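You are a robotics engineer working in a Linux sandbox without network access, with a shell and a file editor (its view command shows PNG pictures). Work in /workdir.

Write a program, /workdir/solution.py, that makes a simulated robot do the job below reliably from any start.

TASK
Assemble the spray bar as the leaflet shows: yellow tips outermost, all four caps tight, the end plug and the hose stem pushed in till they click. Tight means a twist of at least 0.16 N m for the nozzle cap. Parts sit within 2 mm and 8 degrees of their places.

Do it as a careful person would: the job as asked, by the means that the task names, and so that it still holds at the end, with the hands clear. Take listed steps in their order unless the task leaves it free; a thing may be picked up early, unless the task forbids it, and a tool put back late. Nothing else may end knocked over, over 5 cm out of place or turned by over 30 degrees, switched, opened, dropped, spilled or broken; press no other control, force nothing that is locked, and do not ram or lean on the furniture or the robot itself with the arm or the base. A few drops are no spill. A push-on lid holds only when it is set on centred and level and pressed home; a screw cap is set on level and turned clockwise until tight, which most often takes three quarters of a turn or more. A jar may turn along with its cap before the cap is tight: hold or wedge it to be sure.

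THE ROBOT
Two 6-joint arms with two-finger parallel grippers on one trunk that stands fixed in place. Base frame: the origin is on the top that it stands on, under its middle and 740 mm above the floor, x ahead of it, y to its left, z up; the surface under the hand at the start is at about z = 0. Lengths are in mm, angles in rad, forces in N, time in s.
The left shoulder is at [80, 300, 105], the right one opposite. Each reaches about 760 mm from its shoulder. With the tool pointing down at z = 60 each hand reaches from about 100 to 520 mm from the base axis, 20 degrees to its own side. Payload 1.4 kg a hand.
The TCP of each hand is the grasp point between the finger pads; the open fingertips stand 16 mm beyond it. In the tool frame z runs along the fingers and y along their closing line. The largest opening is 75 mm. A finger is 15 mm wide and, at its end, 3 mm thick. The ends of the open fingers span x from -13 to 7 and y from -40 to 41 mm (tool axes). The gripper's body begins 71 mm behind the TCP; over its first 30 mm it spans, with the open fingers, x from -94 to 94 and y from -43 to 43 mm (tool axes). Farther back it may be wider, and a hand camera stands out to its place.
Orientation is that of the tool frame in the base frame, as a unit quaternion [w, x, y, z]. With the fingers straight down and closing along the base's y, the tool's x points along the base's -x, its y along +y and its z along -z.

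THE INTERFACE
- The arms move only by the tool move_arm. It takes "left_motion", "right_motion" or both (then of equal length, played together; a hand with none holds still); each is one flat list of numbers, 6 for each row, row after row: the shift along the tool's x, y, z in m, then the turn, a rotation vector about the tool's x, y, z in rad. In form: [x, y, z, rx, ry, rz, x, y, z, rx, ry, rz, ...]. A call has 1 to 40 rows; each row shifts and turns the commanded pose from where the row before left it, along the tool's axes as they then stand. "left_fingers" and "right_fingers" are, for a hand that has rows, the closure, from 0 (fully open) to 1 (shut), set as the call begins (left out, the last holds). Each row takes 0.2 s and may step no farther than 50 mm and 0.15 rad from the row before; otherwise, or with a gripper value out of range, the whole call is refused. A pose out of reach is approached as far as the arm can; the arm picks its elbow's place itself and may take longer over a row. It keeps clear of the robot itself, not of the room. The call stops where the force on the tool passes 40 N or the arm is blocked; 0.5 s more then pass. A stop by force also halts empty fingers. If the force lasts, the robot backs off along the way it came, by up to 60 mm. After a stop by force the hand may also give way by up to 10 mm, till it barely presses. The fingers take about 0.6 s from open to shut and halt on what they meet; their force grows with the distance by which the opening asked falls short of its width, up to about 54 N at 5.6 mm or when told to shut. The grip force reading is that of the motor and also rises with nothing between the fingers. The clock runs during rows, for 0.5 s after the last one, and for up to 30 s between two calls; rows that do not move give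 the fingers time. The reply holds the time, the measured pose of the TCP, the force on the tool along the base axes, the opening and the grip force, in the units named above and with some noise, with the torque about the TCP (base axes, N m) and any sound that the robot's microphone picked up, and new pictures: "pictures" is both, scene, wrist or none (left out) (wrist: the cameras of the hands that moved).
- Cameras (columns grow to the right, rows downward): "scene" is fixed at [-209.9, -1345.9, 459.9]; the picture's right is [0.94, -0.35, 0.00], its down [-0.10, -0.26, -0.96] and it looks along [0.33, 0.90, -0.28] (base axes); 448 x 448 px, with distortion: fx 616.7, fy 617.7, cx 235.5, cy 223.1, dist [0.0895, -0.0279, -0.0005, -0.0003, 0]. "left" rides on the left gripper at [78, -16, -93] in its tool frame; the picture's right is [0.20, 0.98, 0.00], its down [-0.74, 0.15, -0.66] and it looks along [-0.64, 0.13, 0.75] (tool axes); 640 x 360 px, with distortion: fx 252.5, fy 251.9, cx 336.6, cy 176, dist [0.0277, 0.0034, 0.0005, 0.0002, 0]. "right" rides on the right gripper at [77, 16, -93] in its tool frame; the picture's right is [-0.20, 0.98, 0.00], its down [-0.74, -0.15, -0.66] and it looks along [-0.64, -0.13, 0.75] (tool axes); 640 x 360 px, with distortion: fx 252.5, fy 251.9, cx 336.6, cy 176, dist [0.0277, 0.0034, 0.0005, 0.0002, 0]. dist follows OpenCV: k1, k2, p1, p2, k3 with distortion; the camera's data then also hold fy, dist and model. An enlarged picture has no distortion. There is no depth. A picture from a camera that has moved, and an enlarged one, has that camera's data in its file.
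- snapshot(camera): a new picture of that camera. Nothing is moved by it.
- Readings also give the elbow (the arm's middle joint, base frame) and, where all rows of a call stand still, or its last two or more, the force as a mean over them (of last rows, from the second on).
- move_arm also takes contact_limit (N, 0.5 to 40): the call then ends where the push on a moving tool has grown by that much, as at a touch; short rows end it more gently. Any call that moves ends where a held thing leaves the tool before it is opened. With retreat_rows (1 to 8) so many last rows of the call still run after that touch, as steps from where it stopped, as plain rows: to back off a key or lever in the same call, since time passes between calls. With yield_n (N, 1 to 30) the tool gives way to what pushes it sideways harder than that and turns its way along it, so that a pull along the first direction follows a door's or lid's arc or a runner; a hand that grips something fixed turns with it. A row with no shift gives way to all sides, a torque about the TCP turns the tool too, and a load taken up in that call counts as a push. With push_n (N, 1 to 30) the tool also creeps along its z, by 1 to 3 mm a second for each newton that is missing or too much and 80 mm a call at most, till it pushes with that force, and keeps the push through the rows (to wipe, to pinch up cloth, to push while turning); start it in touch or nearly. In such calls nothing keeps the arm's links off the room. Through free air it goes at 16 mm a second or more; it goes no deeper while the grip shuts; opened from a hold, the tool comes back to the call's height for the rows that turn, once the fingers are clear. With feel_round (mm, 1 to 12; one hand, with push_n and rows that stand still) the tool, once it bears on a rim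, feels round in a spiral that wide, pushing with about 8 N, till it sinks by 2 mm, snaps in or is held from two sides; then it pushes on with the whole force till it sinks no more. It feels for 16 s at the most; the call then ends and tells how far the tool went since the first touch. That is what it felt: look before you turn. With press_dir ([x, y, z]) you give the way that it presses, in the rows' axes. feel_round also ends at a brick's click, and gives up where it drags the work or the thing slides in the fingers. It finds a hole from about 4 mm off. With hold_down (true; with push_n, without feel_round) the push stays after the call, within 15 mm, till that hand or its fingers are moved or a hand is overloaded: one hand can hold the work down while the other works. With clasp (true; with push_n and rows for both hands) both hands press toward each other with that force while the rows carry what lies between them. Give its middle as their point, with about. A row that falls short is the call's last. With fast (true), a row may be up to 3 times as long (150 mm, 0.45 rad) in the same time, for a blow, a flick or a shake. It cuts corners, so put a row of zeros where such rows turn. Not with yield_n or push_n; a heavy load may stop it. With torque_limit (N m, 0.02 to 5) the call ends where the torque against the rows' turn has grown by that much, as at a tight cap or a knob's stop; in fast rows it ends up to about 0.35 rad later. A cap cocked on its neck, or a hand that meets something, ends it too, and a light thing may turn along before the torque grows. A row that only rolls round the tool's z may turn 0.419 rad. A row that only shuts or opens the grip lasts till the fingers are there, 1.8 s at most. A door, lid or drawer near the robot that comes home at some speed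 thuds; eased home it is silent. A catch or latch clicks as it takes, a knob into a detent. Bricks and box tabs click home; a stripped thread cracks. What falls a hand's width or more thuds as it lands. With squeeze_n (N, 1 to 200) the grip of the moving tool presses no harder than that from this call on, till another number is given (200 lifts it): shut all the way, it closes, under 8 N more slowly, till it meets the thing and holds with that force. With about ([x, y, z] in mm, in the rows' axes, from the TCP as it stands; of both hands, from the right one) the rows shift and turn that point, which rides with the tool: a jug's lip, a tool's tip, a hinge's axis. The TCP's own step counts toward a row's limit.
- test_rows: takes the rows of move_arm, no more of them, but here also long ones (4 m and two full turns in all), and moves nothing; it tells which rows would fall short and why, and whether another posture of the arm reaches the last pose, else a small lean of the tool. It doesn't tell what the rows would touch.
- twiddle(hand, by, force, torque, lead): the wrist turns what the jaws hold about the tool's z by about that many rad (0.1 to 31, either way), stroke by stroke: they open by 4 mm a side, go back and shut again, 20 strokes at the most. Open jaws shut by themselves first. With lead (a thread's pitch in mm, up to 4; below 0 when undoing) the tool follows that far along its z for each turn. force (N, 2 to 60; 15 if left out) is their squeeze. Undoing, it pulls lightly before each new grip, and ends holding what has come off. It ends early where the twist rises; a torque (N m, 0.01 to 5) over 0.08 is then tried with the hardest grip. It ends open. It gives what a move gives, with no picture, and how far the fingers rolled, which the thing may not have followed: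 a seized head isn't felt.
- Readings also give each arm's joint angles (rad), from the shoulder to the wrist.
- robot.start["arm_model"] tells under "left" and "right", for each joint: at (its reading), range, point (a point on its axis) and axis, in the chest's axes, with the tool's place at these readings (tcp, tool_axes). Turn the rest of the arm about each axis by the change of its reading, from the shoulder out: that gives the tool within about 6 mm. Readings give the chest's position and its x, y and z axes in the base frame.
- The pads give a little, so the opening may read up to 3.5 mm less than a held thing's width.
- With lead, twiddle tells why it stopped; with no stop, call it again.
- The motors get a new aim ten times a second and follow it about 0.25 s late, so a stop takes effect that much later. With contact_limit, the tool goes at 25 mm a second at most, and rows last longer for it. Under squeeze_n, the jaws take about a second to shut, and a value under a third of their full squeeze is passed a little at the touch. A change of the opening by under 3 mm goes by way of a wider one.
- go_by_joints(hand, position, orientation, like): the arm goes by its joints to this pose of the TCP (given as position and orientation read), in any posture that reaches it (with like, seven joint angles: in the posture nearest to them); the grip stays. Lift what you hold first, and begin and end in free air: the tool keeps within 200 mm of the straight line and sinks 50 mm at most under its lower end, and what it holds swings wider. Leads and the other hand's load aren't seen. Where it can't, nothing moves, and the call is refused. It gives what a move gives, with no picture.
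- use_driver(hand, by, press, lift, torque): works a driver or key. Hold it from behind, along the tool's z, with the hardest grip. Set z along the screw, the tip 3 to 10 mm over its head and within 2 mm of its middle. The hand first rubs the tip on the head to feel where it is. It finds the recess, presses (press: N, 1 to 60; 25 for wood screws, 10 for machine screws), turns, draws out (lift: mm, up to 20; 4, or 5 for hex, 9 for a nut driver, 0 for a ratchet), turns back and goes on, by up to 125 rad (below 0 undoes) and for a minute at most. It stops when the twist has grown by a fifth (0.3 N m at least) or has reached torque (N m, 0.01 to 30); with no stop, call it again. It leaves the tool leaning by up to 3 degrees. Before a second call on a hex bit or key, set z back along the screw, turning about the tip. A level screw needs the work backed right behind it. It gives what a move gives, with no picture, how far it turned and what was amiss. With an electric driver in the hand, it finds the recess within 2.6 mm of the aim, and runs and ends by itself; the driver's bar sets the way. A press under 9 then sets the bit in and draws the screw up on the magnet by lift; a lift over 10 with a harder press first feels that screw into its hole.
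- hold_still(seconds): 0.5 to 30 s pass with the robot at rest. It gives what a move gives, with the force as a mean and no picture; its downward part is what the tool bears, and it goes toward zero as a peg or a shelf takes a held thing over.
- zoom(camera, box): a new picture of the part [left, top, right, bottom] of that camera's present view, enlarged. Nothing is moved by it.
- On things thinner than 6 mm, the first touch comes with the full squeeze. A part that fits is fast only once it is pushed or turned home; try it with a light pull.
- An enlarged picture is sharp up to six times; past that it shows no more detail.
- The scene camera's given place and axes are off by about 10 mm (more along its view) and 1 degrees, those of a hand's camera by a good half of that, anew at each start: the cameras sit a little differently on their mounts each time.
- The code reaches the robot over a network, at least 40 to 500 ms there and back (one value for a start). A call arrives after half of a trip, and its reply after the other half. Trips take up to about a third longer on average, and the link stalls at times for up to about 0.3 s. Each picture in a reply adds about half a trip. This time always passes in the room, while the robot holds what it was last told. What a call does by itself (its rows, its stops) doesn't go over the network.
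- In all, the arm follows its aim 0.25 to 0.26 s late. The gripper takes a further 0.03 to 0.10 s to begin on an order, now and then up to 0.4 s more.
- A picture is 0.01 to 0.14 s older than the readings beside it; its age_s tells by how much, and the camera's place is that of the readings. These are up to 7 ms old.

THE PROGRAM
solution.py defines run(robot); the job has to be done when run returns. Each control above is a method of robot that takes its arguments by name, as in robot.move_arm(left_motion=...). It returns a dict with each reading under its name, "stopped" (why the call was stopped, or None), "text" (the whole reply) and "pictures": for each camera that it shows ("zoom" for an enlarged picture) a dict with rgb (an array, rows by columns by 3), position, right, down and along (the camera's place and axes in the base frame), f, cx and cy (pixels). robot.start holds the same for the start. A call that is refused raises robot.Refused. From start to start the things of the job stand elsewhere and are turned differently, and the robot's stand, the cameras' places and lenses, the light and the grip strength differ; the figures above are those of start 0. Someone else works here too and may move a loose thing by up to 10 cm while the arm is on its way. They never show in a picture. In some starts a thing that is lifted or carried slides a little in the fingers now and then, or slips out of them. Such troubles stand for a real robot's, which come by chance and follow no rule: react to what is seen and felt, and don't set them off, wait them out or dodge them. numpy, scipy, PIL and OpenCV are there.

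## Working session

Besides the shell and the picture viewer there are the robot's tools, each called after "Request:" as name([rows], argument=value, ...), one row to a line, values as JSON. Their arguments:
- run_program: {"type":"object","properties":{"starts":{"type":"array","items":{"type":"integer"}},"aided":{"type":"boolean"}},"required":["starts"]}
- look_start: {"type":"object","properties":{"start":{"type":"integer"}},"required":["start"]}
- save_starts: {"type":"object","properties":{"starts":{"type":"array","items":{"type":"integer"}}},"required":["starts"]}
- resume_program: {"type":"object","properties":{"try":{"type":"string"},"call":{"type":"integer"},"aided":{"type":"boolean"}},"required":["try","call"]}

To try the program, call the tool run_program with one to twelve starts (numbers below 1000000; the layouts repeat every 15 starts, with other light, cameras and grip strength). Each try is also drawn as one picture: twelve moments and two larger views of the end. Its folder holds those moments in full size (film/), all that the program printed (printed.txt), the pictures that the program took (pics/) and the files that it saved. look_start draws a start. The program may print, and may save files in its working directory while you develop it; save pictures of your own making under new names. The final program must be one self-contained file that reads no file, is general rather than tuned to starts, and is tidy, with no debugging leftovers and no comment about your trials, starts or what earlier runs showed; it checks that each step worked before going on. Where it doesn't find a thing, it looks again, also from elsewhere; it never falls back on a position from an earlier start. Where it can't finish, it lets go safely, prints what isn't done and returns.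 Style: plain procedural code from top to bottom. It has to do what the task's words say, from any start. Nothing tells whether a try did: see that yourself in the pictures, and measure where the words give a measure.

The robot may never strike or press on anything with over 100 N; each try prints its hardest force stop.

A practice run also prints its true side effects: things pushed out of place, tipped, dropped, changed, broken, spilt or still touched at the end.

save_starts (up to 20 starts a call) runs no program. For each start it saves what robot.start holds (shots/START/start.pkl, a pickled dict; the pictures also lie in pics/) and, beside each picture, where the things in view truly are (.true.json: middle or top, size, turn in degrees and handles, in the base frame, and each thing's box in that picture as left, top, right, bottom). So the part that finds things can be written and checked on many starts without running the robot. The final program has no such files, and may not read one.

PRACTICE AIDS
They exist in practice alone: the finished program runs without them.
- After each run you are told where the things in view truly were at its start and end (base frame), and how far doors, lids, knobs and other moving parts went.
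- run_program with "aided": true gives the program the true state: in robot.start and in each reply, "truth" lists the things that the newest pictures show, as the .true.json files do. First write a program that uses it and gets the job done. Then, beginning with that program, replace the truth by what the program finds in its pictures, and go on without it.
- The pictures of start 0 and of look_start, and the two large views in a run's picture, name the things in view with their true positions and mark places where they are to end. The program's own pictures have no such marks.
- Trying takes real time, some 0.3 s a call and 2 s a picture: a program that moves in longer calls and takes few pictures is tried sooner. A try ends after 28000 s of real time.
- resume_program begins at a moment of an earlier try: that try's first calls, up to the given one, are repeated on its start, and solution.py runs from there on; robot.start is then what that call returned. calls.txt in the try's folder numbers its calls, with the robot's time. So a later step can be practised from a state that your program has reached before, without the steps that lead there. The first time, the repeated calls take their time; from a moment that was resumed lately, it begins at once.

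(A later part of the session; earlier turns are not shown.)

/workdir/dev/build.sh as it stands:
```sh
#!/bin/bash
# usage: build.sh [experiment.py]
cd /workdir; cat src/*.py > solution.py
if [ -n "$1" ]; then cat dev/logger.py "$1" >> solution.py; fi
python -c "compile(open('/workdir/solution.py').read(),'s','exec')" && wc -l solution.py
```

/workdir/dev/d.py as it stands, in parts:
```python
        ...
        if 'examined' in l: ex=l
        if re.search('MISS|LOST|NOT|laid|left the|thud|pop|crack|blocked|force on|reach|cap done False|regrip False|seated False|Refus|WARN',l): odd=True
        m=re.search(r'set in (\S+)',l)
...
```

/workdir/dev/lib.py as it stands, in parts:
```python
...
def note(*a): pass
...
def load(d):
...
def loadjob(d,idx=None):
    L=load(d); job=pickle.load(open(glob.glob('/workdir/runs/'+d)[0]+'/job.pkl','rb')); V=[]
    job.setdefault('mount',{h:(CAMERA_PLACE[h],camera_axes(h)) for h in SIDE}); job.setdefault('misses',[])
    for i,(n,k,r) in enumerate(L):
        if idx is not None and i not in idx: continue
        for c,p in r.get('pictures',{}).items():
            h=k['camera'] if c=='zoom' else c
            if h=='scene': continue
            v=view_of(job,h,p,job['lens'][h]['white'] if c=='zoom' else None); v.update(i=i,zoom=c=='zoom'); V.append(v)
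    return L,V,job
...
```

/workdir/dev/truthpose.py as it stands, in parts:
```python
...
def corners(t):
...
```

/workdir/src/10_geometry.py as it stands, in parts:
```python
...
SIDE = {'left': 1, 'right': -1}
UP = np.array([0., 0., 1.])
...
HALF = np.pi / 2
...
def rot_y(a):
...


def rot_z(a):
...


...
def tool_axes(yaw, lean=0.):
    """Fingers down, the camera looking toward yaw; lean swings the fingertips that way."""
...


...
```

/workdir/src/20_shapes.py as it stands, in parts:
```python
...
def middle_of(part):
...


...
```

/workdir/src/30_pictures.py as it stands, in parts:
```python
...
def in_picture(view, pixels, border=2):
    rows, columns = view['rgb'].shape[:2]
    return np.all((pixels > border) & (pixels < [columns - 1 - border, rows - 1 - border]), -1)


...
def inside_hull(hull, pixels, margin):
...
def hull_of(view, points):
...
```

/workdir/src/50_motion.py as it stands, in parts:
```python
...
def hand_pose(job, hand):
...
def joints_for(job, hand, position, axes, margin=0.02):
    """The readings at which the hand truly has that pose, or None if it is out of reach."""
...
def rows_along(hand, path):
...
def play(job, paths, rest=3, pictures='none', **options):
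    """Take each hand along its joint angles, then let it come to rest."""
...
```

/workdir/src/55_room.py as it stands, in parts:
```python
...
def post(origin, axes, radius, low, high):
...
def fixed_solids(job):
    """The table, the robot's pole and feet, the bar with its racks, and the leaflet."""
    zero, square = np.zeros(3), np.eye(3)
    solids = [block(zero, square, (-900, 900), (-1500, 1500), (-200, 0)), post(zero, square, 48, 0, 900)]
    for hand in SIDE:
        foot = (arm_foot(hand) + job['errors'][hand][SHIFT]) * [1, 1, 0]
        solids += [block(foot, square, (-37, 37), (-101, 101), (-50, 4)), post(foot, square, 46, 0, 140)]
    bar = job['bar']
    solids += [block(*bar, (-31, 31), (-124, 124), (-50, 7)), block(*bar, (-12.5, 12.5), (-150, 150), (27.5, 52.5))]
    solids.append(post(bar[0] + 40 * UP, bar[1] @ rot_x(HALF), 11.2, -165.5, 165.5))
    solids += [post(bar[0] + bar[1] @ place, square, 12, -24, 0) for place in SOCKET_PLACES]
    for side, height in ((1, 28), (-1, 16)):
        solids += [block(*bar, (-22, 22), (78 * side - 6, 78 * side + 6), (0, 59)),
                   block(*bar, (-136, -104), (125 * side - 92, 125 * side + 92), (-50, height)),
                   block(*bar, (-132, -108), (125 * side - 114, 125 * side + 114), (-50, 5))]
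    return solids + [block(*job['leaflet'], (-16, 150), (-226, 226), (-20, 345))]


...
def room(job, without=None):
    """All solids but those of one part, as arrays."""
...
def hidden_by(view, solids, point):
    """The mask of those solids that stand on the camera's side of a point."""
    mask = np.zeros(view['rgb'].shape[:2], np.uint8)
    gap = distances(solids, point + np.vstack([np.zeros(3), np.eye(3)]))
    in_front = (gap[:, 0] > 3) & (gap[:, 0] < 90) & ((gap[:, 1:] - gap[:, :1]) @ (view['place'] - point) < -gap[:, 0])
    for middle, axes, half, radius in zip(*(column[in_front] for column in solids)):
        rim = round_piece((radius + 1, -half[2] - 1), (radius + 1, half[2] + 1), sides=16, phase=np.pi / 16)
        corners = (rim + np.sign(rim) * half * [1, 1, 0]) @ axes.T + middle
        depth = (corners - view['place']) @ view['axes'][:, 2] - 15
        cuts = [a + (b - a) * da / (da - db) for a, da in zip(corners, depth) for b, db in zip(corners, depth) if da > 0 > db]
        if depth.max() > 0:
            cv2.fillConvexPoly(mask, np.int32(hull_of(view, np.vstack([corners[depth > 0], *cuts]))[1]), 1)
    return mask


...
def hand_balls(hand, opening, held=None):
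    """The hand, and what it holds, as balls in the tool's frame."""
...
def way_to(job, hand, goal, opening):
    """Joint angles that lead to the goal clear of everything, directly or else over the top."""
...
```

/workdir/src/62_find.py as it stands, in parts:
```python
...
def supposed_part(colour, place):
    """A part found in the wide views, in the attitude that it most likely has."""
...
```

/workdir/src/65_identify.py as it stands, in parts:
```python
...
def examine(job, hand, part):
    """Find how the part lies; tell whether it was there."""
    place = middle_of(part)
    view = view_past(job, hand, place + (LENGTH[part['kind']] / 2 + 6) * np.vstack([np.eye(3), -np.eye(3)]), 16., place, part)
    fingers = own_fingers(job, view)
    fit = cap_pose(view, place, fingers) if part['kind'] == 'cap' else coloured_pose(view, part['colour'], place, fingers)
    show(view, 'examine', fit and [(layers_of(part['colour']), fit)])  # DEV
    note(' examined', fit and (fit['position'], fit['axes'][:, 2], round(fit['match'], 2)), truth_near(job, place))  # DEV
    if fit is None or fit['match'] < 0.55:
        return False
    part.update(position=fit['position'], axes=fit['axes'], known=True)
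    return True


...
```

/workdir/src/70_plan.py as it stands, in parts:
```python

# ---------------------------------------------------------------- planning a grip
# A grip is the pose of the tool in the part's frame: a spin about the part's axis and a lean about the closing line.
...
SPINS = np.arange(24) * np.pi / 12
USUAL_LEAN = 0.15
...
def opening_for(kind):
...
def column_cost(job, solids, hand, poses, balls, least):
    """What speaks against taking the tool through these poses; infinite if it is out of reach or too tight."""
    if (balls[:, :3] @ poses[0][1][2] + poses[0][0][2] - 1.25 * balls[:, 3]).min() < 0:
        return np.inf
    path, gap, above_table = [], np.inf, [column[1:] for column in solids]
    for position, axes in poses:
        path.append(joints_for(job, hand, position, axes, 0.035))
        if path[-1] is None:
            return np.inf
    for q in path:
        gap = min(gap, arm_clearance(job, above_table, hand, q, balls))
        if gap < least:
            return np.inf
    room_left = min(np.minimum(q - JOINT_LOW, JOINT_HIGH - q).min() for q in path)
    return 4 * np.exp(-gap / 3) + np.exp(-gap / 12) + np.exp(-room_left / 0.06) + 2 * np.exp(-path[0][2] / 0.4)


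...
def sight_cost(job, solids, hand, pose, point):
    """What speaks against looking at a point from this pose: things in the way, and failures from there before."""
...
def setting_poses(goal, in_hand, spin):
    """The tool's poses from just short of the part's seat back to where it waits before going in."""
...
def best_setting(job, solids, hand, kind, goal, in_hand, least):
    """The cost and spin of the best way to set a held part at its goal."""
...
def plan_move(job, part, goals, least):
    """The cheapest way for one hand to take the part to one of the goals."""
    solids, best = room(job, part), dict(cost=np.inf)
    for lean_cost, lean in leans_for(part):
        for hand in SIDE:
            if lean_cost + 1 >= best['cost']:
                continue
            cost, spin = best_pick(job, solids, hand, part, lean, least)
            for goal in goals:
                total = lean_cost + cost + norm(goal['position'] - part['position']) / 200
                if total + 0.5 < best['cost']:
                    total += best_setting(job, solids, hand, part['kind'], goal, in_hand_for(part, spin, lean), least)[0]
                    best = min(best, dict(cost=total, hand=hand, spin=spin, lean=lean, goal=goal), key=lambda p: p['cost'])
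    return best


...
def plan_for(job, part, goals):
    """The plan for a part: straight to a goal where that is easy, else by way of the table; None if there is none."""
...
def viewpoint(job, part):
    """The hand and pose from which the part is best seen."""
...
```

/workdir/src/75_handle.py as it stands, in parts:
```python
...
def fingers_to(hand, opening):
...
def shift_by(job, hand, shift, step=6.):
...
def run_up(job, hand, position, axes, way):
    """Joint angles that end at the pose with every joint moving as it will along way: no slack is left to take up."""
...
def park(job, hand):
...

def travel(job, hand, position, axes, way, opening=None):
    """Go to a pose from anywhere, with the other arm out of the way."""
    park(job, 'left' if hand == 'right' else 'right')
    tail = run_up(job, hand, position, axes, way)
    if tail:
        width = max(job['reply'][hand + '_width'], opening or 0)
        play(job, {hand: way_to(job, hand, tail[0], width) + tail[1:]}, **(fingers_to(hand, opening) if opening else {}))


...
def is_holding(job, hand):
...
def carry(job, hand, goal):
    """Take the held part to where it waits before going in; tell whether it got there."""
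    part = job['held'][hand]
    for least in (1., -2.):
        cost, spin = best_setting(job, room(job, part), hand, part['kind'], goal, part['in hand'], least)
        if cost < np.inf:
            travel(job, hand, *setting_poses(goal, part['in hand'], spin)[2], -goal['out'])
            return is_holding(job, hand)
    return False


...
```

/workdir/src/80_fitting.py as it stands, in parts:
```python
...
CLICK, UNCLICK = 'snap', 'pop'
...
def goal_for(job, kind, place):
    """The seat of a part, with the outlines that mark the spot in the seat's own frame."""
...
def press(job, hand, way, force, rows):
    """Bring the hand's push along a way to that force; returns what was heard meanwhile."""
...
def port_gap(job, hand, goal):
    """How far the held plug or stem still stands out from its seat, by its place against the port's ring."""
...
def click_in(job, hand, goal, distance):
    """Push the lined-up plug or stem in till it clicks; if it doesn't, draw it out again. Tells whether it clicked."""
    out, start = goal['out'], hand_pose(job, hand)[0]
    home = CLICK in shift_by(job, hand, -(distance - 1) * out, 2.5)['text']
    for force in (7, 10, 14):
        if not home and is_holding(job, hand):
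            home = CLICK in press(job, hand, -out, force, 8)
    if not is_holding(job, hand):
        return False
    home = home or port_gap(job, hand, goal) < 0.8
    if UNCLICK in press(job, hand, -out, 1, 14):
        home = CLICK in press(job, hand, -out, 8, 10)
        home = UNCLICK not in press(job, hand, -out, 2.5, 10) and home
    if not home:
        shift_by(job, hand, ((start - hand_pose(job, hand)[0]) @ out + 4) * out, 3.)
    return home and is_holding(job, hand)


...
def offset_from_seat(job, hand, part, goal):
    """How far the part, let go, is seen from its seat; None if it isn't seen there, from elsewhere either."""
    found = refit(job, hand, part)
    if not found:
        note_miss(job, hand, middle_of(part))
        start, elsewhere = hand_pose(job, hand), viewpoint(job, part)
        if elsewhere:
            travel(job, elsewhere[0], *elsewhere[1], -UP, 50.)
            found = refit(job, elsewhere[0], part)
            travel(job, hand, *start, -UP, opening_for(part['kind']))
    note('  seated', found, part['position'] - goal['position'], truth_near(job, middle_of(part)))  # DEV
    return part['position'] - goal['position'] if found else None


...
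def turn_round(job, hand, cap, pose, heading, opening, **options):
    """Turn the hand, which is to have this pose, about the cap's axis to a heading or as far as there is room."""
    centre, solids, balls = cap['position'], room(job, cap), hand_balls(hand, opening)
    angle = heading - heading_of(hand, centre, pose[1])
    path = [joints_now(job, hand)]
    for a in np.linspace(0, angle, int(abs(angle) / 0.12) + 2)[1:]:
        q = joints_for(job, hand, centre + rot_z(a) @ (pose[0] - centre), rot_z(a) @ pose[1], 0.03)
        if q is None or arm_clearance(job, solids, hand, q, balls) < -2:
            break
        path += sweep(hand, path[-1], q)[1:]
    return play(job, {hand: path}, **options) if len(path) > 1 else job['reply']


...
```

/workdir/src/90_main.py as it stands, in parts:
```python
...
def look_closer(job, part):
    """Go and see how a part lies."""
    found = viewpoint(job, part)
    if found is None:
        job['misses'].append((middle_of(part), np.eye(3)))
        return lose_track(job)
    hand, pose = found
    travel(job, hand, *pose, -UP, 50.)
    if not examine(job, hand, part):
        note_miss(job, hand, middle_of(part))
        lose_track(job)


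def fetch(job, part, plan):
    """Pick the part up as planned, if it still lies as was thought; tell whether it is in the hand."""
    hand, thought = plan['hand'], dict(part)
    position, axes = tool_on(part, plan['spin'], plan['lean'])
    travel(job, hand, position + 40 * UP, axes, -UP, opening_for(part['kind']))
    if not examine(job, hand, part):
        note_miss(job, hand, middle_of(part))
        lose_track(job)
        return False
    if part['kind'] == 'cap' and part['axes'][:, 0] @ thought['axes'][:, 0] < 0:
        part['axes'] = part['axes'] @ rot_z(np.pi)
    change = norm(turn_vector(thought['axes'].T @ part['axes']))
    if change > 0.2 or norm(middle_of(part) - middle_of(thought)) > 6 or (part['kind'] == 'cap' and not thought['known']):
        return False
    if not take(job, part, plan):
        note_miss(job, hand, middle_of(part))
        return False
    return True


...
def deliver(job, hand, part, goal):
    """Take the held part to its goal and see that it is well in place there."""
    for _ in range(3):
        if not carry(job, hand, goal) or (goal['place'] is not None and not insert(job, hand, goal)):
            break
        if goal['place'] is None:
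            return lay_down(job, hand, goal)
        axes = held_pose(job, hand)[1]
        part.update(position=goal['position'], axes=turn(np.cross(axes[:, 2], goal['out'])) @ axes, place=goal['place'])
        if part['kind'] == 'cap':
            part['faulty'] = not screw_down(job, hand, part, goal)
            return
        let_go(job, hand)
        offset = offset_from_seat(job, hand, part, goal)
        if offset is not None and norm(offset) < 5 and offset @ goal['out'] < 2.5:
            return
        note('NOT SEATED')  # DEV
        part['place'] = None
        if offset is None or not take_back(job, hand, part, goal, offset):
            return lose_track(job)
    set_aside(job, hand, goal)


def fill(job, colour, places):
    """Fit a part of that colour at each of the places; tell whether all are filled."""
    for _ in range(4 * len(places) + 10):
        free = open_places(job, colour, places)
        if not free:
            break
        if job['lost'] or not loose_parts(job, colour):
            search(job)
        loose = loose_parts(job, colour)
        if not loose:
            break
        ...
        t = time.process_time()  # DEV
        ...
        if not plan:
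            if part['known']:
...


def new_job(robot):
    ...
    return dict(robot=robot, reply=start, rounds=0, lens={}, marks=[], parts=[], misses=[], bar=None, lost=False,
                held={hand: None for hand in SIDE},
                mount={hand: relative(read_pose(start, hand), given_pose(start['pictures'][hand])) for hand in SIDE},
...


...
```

```bash
cd /workdir; python - <<'E'
def sub(p,a,b):
    p='src/'+p; s=open(p).read(); assert s.count(a)==1,(p,a,s.count(a)); open(p,'w').write(s.replace(a,b))
def between(p,a,b,new):
    p='src/'+p; s=open(p).read(); i=s.index(a); j=s.index(b,i) if b else len(s); open(p,'w').write(s[:i]+new+s[j:])
open('dev/ed.py','w').write('''def sub(p,a,b):
    p='/workdir/src/'+p; s=open(p).read(); assert s.count(a)==1,(p,a,s.count(a)); open(p,'w').write(s.replace(a,b))
def between(p,a,b,new):
    p='/workdir/src/'+p; s=open(p).read(); i=s.index(a); j=s.index(b,i) if b else len(s); open(p,'w').write(s[:i]+new+s[j:])
''')
sub('55_room.py',"post(foot, square, 46, 0, 140)","post(foot, square, 58, 0, 125)")
sub('55_room.py','''            cv2.fillConvexPoly(mask, np.int32(hull_of(view, np.vstack([corners[depth > 0], *cuts]))[1]), 1)
    return mask''','''            mask |= inside_hull(hull_of(view, np.vstack([corners[depth > 0], *cuts]))[1], pixels, 0)
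    return np.uint8(mask.reshape(rows, columns))''')
sub('55_room.py',"    mask = np.zeros(view['rgb'].shape[:2], np.uint8)\n","""    rows, columns = view['rgb'].shape[:2]
    pixels, mask = np.mgrid[:rows, :columns].reshape(2, -1).T[:, ::-1], np.zeros(rows * columns, bool)
""")
sub('65_identify.py',"if fit is None or fit['match'] < 0.55:","if fit is None or fit['match'] < (0.62 if part['kind'] == 'cap' else 0.55):")
between('75_handle.py',"def travel(","# ------",'''def clears_body(job, hand, path):
    """Whether the robot's own body leaves the arm room along these joint angles."""
    rows = rows_along(hand, path[:-1:len(path) // 35 + 1] + path[-1:])
    return "robot's body" not in job['robot'].test_rows(**{hand + '_motion': rows.ravel().tolist()})['text']


def travel(job, hand, position, axes, way, opening=None, onward=0.):
    """Go to a pose from anywhere, provided that the hand can then go onward along way; tell whether it went."""
    park(job, 'left' if hand == 'right' else 'right')
    tail, last = run_up(job, hand, position, axes, way), joints_for(job, hand, position + onward * way, axes, -0.1)
    if tail is None or last is None:
        return False
    for _ in range(2):
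        path = way_to(job, hand, tail[0], max(job['reply'][hand + '_width'], opening or 0)) + tail[1:]
        if clears_body(job, hand, path + [last]):
            play(job, {hand: path}, **(fingers_to(hand, opening) if opening else {}))
            return True
        park(job, hand)
    note('REFUSED', position, last)  # DEV
    job['refused'][hand].append(last)
    return False


''')
sub('75_handle.py','''    for least in (1., -2.):
        cost, spin = best_setting(job, room(job, part), hand, part['kind'], goal, part['in hand'], least)
        if cost < np.inf:
            travel(job, hand, *setting_poses(goal, part['in hand'], spin)[2], -goal['out'])
            return is_holding(job, hand)''','''    for least in (1., 1., 1., -2., -2.):
        cost, spin = best_setting(job, room(job, part), hand, part['kind'], goal, part['in hand'], least)
        waiting = setting_poses(goal, part['in hand'], spin)[2]
        if cost < np.inf and travel(job, hand, *waiting, -goal['out'], onward=goal['entry'] + 16):
            return is_holding(job, hand)''')
sub('70_plan.py','''    for q in path:
        gap = min(''','''    if any(np.abs(path[0] - q).max() < 0.2 for q in job['refused'][hand]):
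        return np.inf
    for q in path:
        gap = min(''')
between('70_plan.py',"    for hand in SIDE:\n        for spin in SPINS:\n            for back",None,'''    for hand, spin, lean, back in itertools.product(SIDE, SPINS, (USUAL_LEAN, 0.5, 0.85), (0., 50.)):
        axes = tool_axes(spin, lean)
        pose = middle_of(part) + axes @ [back, 0., -58. - back], axes
        cost = back / 25 + 2 * lean + column_cost(job, solids, hand, [pose], hand_balls(hand, 50.), 6.)
        if cost < np.inf:
            options.append((cost + sight_cost(job, solids, hand, pose, middle_of(part) + 4 * UP), hand, pose))
    return min(options, key=lambda option: option[0])[1:] if options else None


''')
sub('90_main.py','''    travel(job, hand, *pose, -UP, 50.)
    if not examine(job, hand, part):''','''    if travel(job, hand, *pose, -UP, 50.) and not examine(job, hand, part):''')
sub('90_main.py','''    travel(job, hand, position + 40 * UP, axes, -UP, opening_for(part['kind']))
''','''    if not travel(job, hand, position + 40 * UP, axes, -UP, opening_for(part['kind']), 42.):
        return False
''')
sub('90_main.py',"held={hand: None for hand in SIDE},","held={hand: None for hand in SIDE}, refused={hand: [] for hand in SIDE},")
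sub('90_main.py',"range(4 * len(places) + 10)","range(5 * len(places) + 15)")
sub('80_fitting.py','''        if elsewhere:
            travel(job, elsewhere[0], *elsewhere[1], -UP, 50.)
''','''        if elsewhere and travel(job, elsewhere[0], *elsewhere[1], -UP, 50.):
''')
sub('80_fitting.py',"rot_z(a) @ pose[1], 0.03)","rot_z(a) @ pose[1], 0.05)")
E
sed -i "s/job.setdefault('misses',\[\])/job.setdefault('misses',[]); job.setdefault('refused',{h:[] for h in SIDE})/" dev/lib.py; sed -i "s/|Refus|WARN/|Refus|REFUSED|WARN/" dev/d.py
cat > /tmp/t.py <<'E'
exec(open('/workdir/dev/lib.py').read())
L,V,job=loadjob('017_start6',{355}); v=V[0]; t=time.time()
job['parts']=[]; print(v['place']); m=hidden_by(v,room(job),np.array([125.8,-42,11])); print(m.mean(),time.time()-t)
for run,p,col in (('017_start6',[34.1,164.6,0.4],'black'),('017_start3',[-2,182,0.],'green'),('017_start11',[450,635,10.],'orange')):
    L,V,job=loadjob(run,set()); job['misses']=[]; job['parts']=[q for q in job['parts'] if q['colour']!=col and (q['place'] is None)]
    part=supposed_part(col,np.array(p)+(26 if col=='green' else 0)*UP); job['parts'].append(part); part['known']=True
    if col=='black': part['axes']=rot_z(np.radians(-170))
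    if col=='orange':
        part['axes']=rot_z(np.radians(-116))@rot_y(HALF); part['position']=np.array(p)-16*part['axes'][:,2]; print(viewpoint(job,part)[1][0])
    t=time.time(); pl=plan_for(job,part,[goal_for(job,part['kind'],k) for k in ((0,1,2,3) if col!='orange' else ('orange',))]); print(pl and ({k:v for k,v in pl.items() if k!='goal'},pl['goal']['place'],pl['goal']['position']),time.time()-t)
E
python /tmp/t.py; sed -n '/^4[4-7][0-9] /p' runs/017_start13/notes.txt | cut -c1-130 | sed 's/  */ /g'
```

```text
[-19.54  25.62 231.09]
1.0 0.18935728073120117
({'cost': np.float64(3.053851728184002), 'hand': 'left', 'spin': np.float64(2.8797932657906435), 'lean': 0.15}, 3, array([337.66, 160.84,  73.5 ])) 1.1574275493621826
({'cost': np.float64(4.406353680477476), 'hand': 'left', 'spin': np.float64(4.974188368183839), 'lean': 0.15}, 3, array([331.09,  55.62,  54.  ])) 2.6121089458465576
[422.92 641.75  60.9 ]
({'cost': np.float64(4.801842068882457), 'hand': 'left', 'spin': np.float64(3.665191429188092), 'lean': -1.4207963267948966}, None, array([410.  , 196.5 ,   9.92])) 4.174922466278076
440 at grip [-0.5 -0.8 -1.4]
441 gripped 21.8 30.6 [ 1.3 0. 11.3]
444 held [-0.4 0.8 0.2] [ 0.1 0. -0.2] 0.95 76
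444 goal [ 342.3 -313.3 42. ] 1.0 30
444 aside [1.6 0. 0.6] gap 16.6 askew 0.3
446 held [ 0.1 0. -0.1] [ 0. -0. -0.3] 0.95 76
446 goal [ 342.4 -313.1 42.1] 1.0 28
446 aside [1.1 0. 0.3] gap 5.7 askew 0.2
448 held [ 0.1 -0. -0.1] [ 0. -0.1 -0.6] 0.95 74
448 goal [ 342.4 -313. 41.8] 0.95 29
448 aside [-0.6 -0. -0.1] gap 4.6 askew 0.4
450 press 7 [ 343.1 -342.5 53.8] [0.6, -5.7, -3.1]
451 press 10 [ 343. -335. 53.1] [4.8, -7.5, -2.3]
452 press 14 [ 343.1 -330.3 53.2] [-2.0, -13.3, -5.3]
453 held [ 0.2 0.1 -0.7] [-0.1 0.2 0.3] 0.77 62
453 port gap [-0.1 -1.7 -0. ] 1.0
454 press 1 [ 343.3 -331.7 52.7] [0.6, -4.2, -2.0]
456 held [ 0.3 -0. -0.6] [ 0.2 0. -0.6] 0.74 59
456 goal [ 342.7 -310.6 40.1] 0.95 24
456 aside [ 0.5 0. -1. ] gap -9.2 askew 1.0
458 held [-0.6 -0. 1.4] [-0.2 -0.1 1.2] 0.95 75
458 goal [ 342.4 -312. 41.2] 1.0 26
458 aside [ 1.9 0. -1.5] gap 2.2 askew 0.5
460 held [-0.1 -0. 0.1] [-0. 0.2 -0.7] 0.93 76
460 goal [ 342.5 -312.5 41.6] 0.98 29
460 aside [-0.5 -0. 0.1] gap 4.7 askew 0.3
462 press 7 [ 342.3 -344. 56.4] [1.2, -5.4, -0.1]
463 press 10 [ 342.1 -342.7 57.9] [0.3, -9.6, -0.6]
464 press 14 [ 341.5 -341.2 60.4] [-1.8, -13.3, -1.2]
465 held [ 0.1 -0. 0.1] [ 0. -0.3 1. ] 0.93 73
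465 port gap [ 0. -1. 0.] 0.0
466 press 1 [ 342.2 -343.1 59.1] [-0.2, -5.4, 0.2]
468 held [ 0.1 0.1 -0.3] [-0. 0.2 -0.3] 0.91 73
468 goal [ 342.6 -309.7 40.8] 1.0 26
468 aside [-0.5 -0. 3.8] gap -1.0 askew 4.9
470 held [-0.1 -0.1 0.5] [ 0. -0.2 0.4] 0.91 73
470 goal [ 342.7 -310.2 40.4] 0.98 28
470 aside [ 0.4 0. -1.7] gap -2.8 askew 2.5
472 held [-0. 0. -0.1] [-0. 0. -0.1] 0.95 76
472 goal [ 342.6 -311.4 41.3] 1.0 28
472 aside [ 1.3 0. -3.3] gap -2.3 askew 1.9
474 held [ 0.1 0. -0.2] [0. 0. 0.] 0.96 77
474 goal [ 342.5 -312.2 41.5] 1.0 30
474 aside [ 0.1 0. -0.9] gap 1.2 askew 0.6
476 >> ['heard: snap']
476 press 7 [ 343.7 -331.8 51.1] [1.2, -5.0, -0.6]
477 press 1 [ 343.7 -332.1 51. ] [1.2, -3.3, -0.8]
```

```bash
cd /workdir; python - <<'E'
import pickle,cv2
L=pickle.load(open('/workdir/runs/017_start6/log.pkl','rb'))
print([l[:200] for l in L[354][2]['text'].split('\n') if 'reach' in l or 'left_pos' in l or 'stop' in l], L[355][2]['pictures']['zoom']['position'], L[355][1])
a=cv2.imread('start0/pics/000_scene.png'); f=sorted(__import__('glob').glob('runs/017_start6/film/*')); print(f[:3])
b=cv2.imread(f[7]); cv2.imwrite('/tmp/a.png',cv2.hconcat([cv2.resize(a,(600,600)),cv2.resize(b,(600*b.shape[1]//b.shape[0],600))]))
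E
```

```text
['left_position: [66.9, 13.2, 155.6]', "left hand out of reach, approached as far as the arm can: row 23 (row 23: the arm would meet the robot's body; short by 5.0 mm and 0.035 rad)"] [-18.7  25.8 242.5] {'camera': 'left', 'box': [247, 78, 355, 139]}
['runs/017_start6/film/00_0s.png', 'runs/017_start6/film/01_45s.png', 'runs/017_start6/film/02_119s.png']
```

View /tmp/a.png

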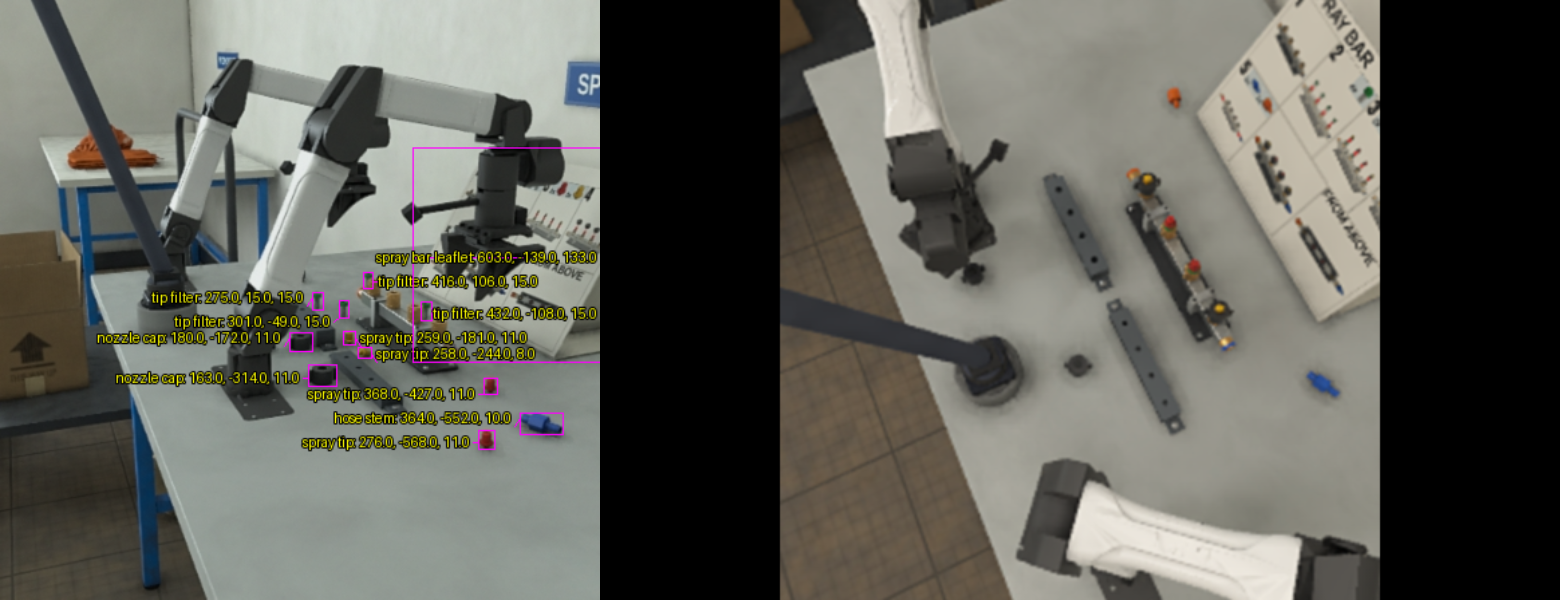

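```bash
cd /workdir; python - <<'E'
exec(open('dev/ed.py').read())
between('80_fitting.py',"    for force in (7, 10, 14):","    if UNCLICK in press(job, hand, -out, 1, 14):",'''    for force in (7, 10, 14, 19, 25):
        if home or not is_holding(job, hand):
            break
        home = CLICK in press(job, hand, -out, force, 8)
        if not home and force > 10:
            gap = port_gap(job, hand, goal)
            home = gap < 0.6
            if gap > 7:
                break
    if not is_holding(job, hand):
        return False
''')
sub('80_fitting.py','''    if not home:
        shift_by(job, hand, ((start - hand_pose(job, hand)[0]) @ out + 4) * out, 3.)
''','''    for _ in range(3):
        short = (start - hand_pose(job, hand)[0]) @ out
        if not home and short > 1:
            shift_by(job, hand, (short + 4) * out, 3.)
''')
E
dev/build.sh dev/full.py
```

```text
2051 solution.py
```

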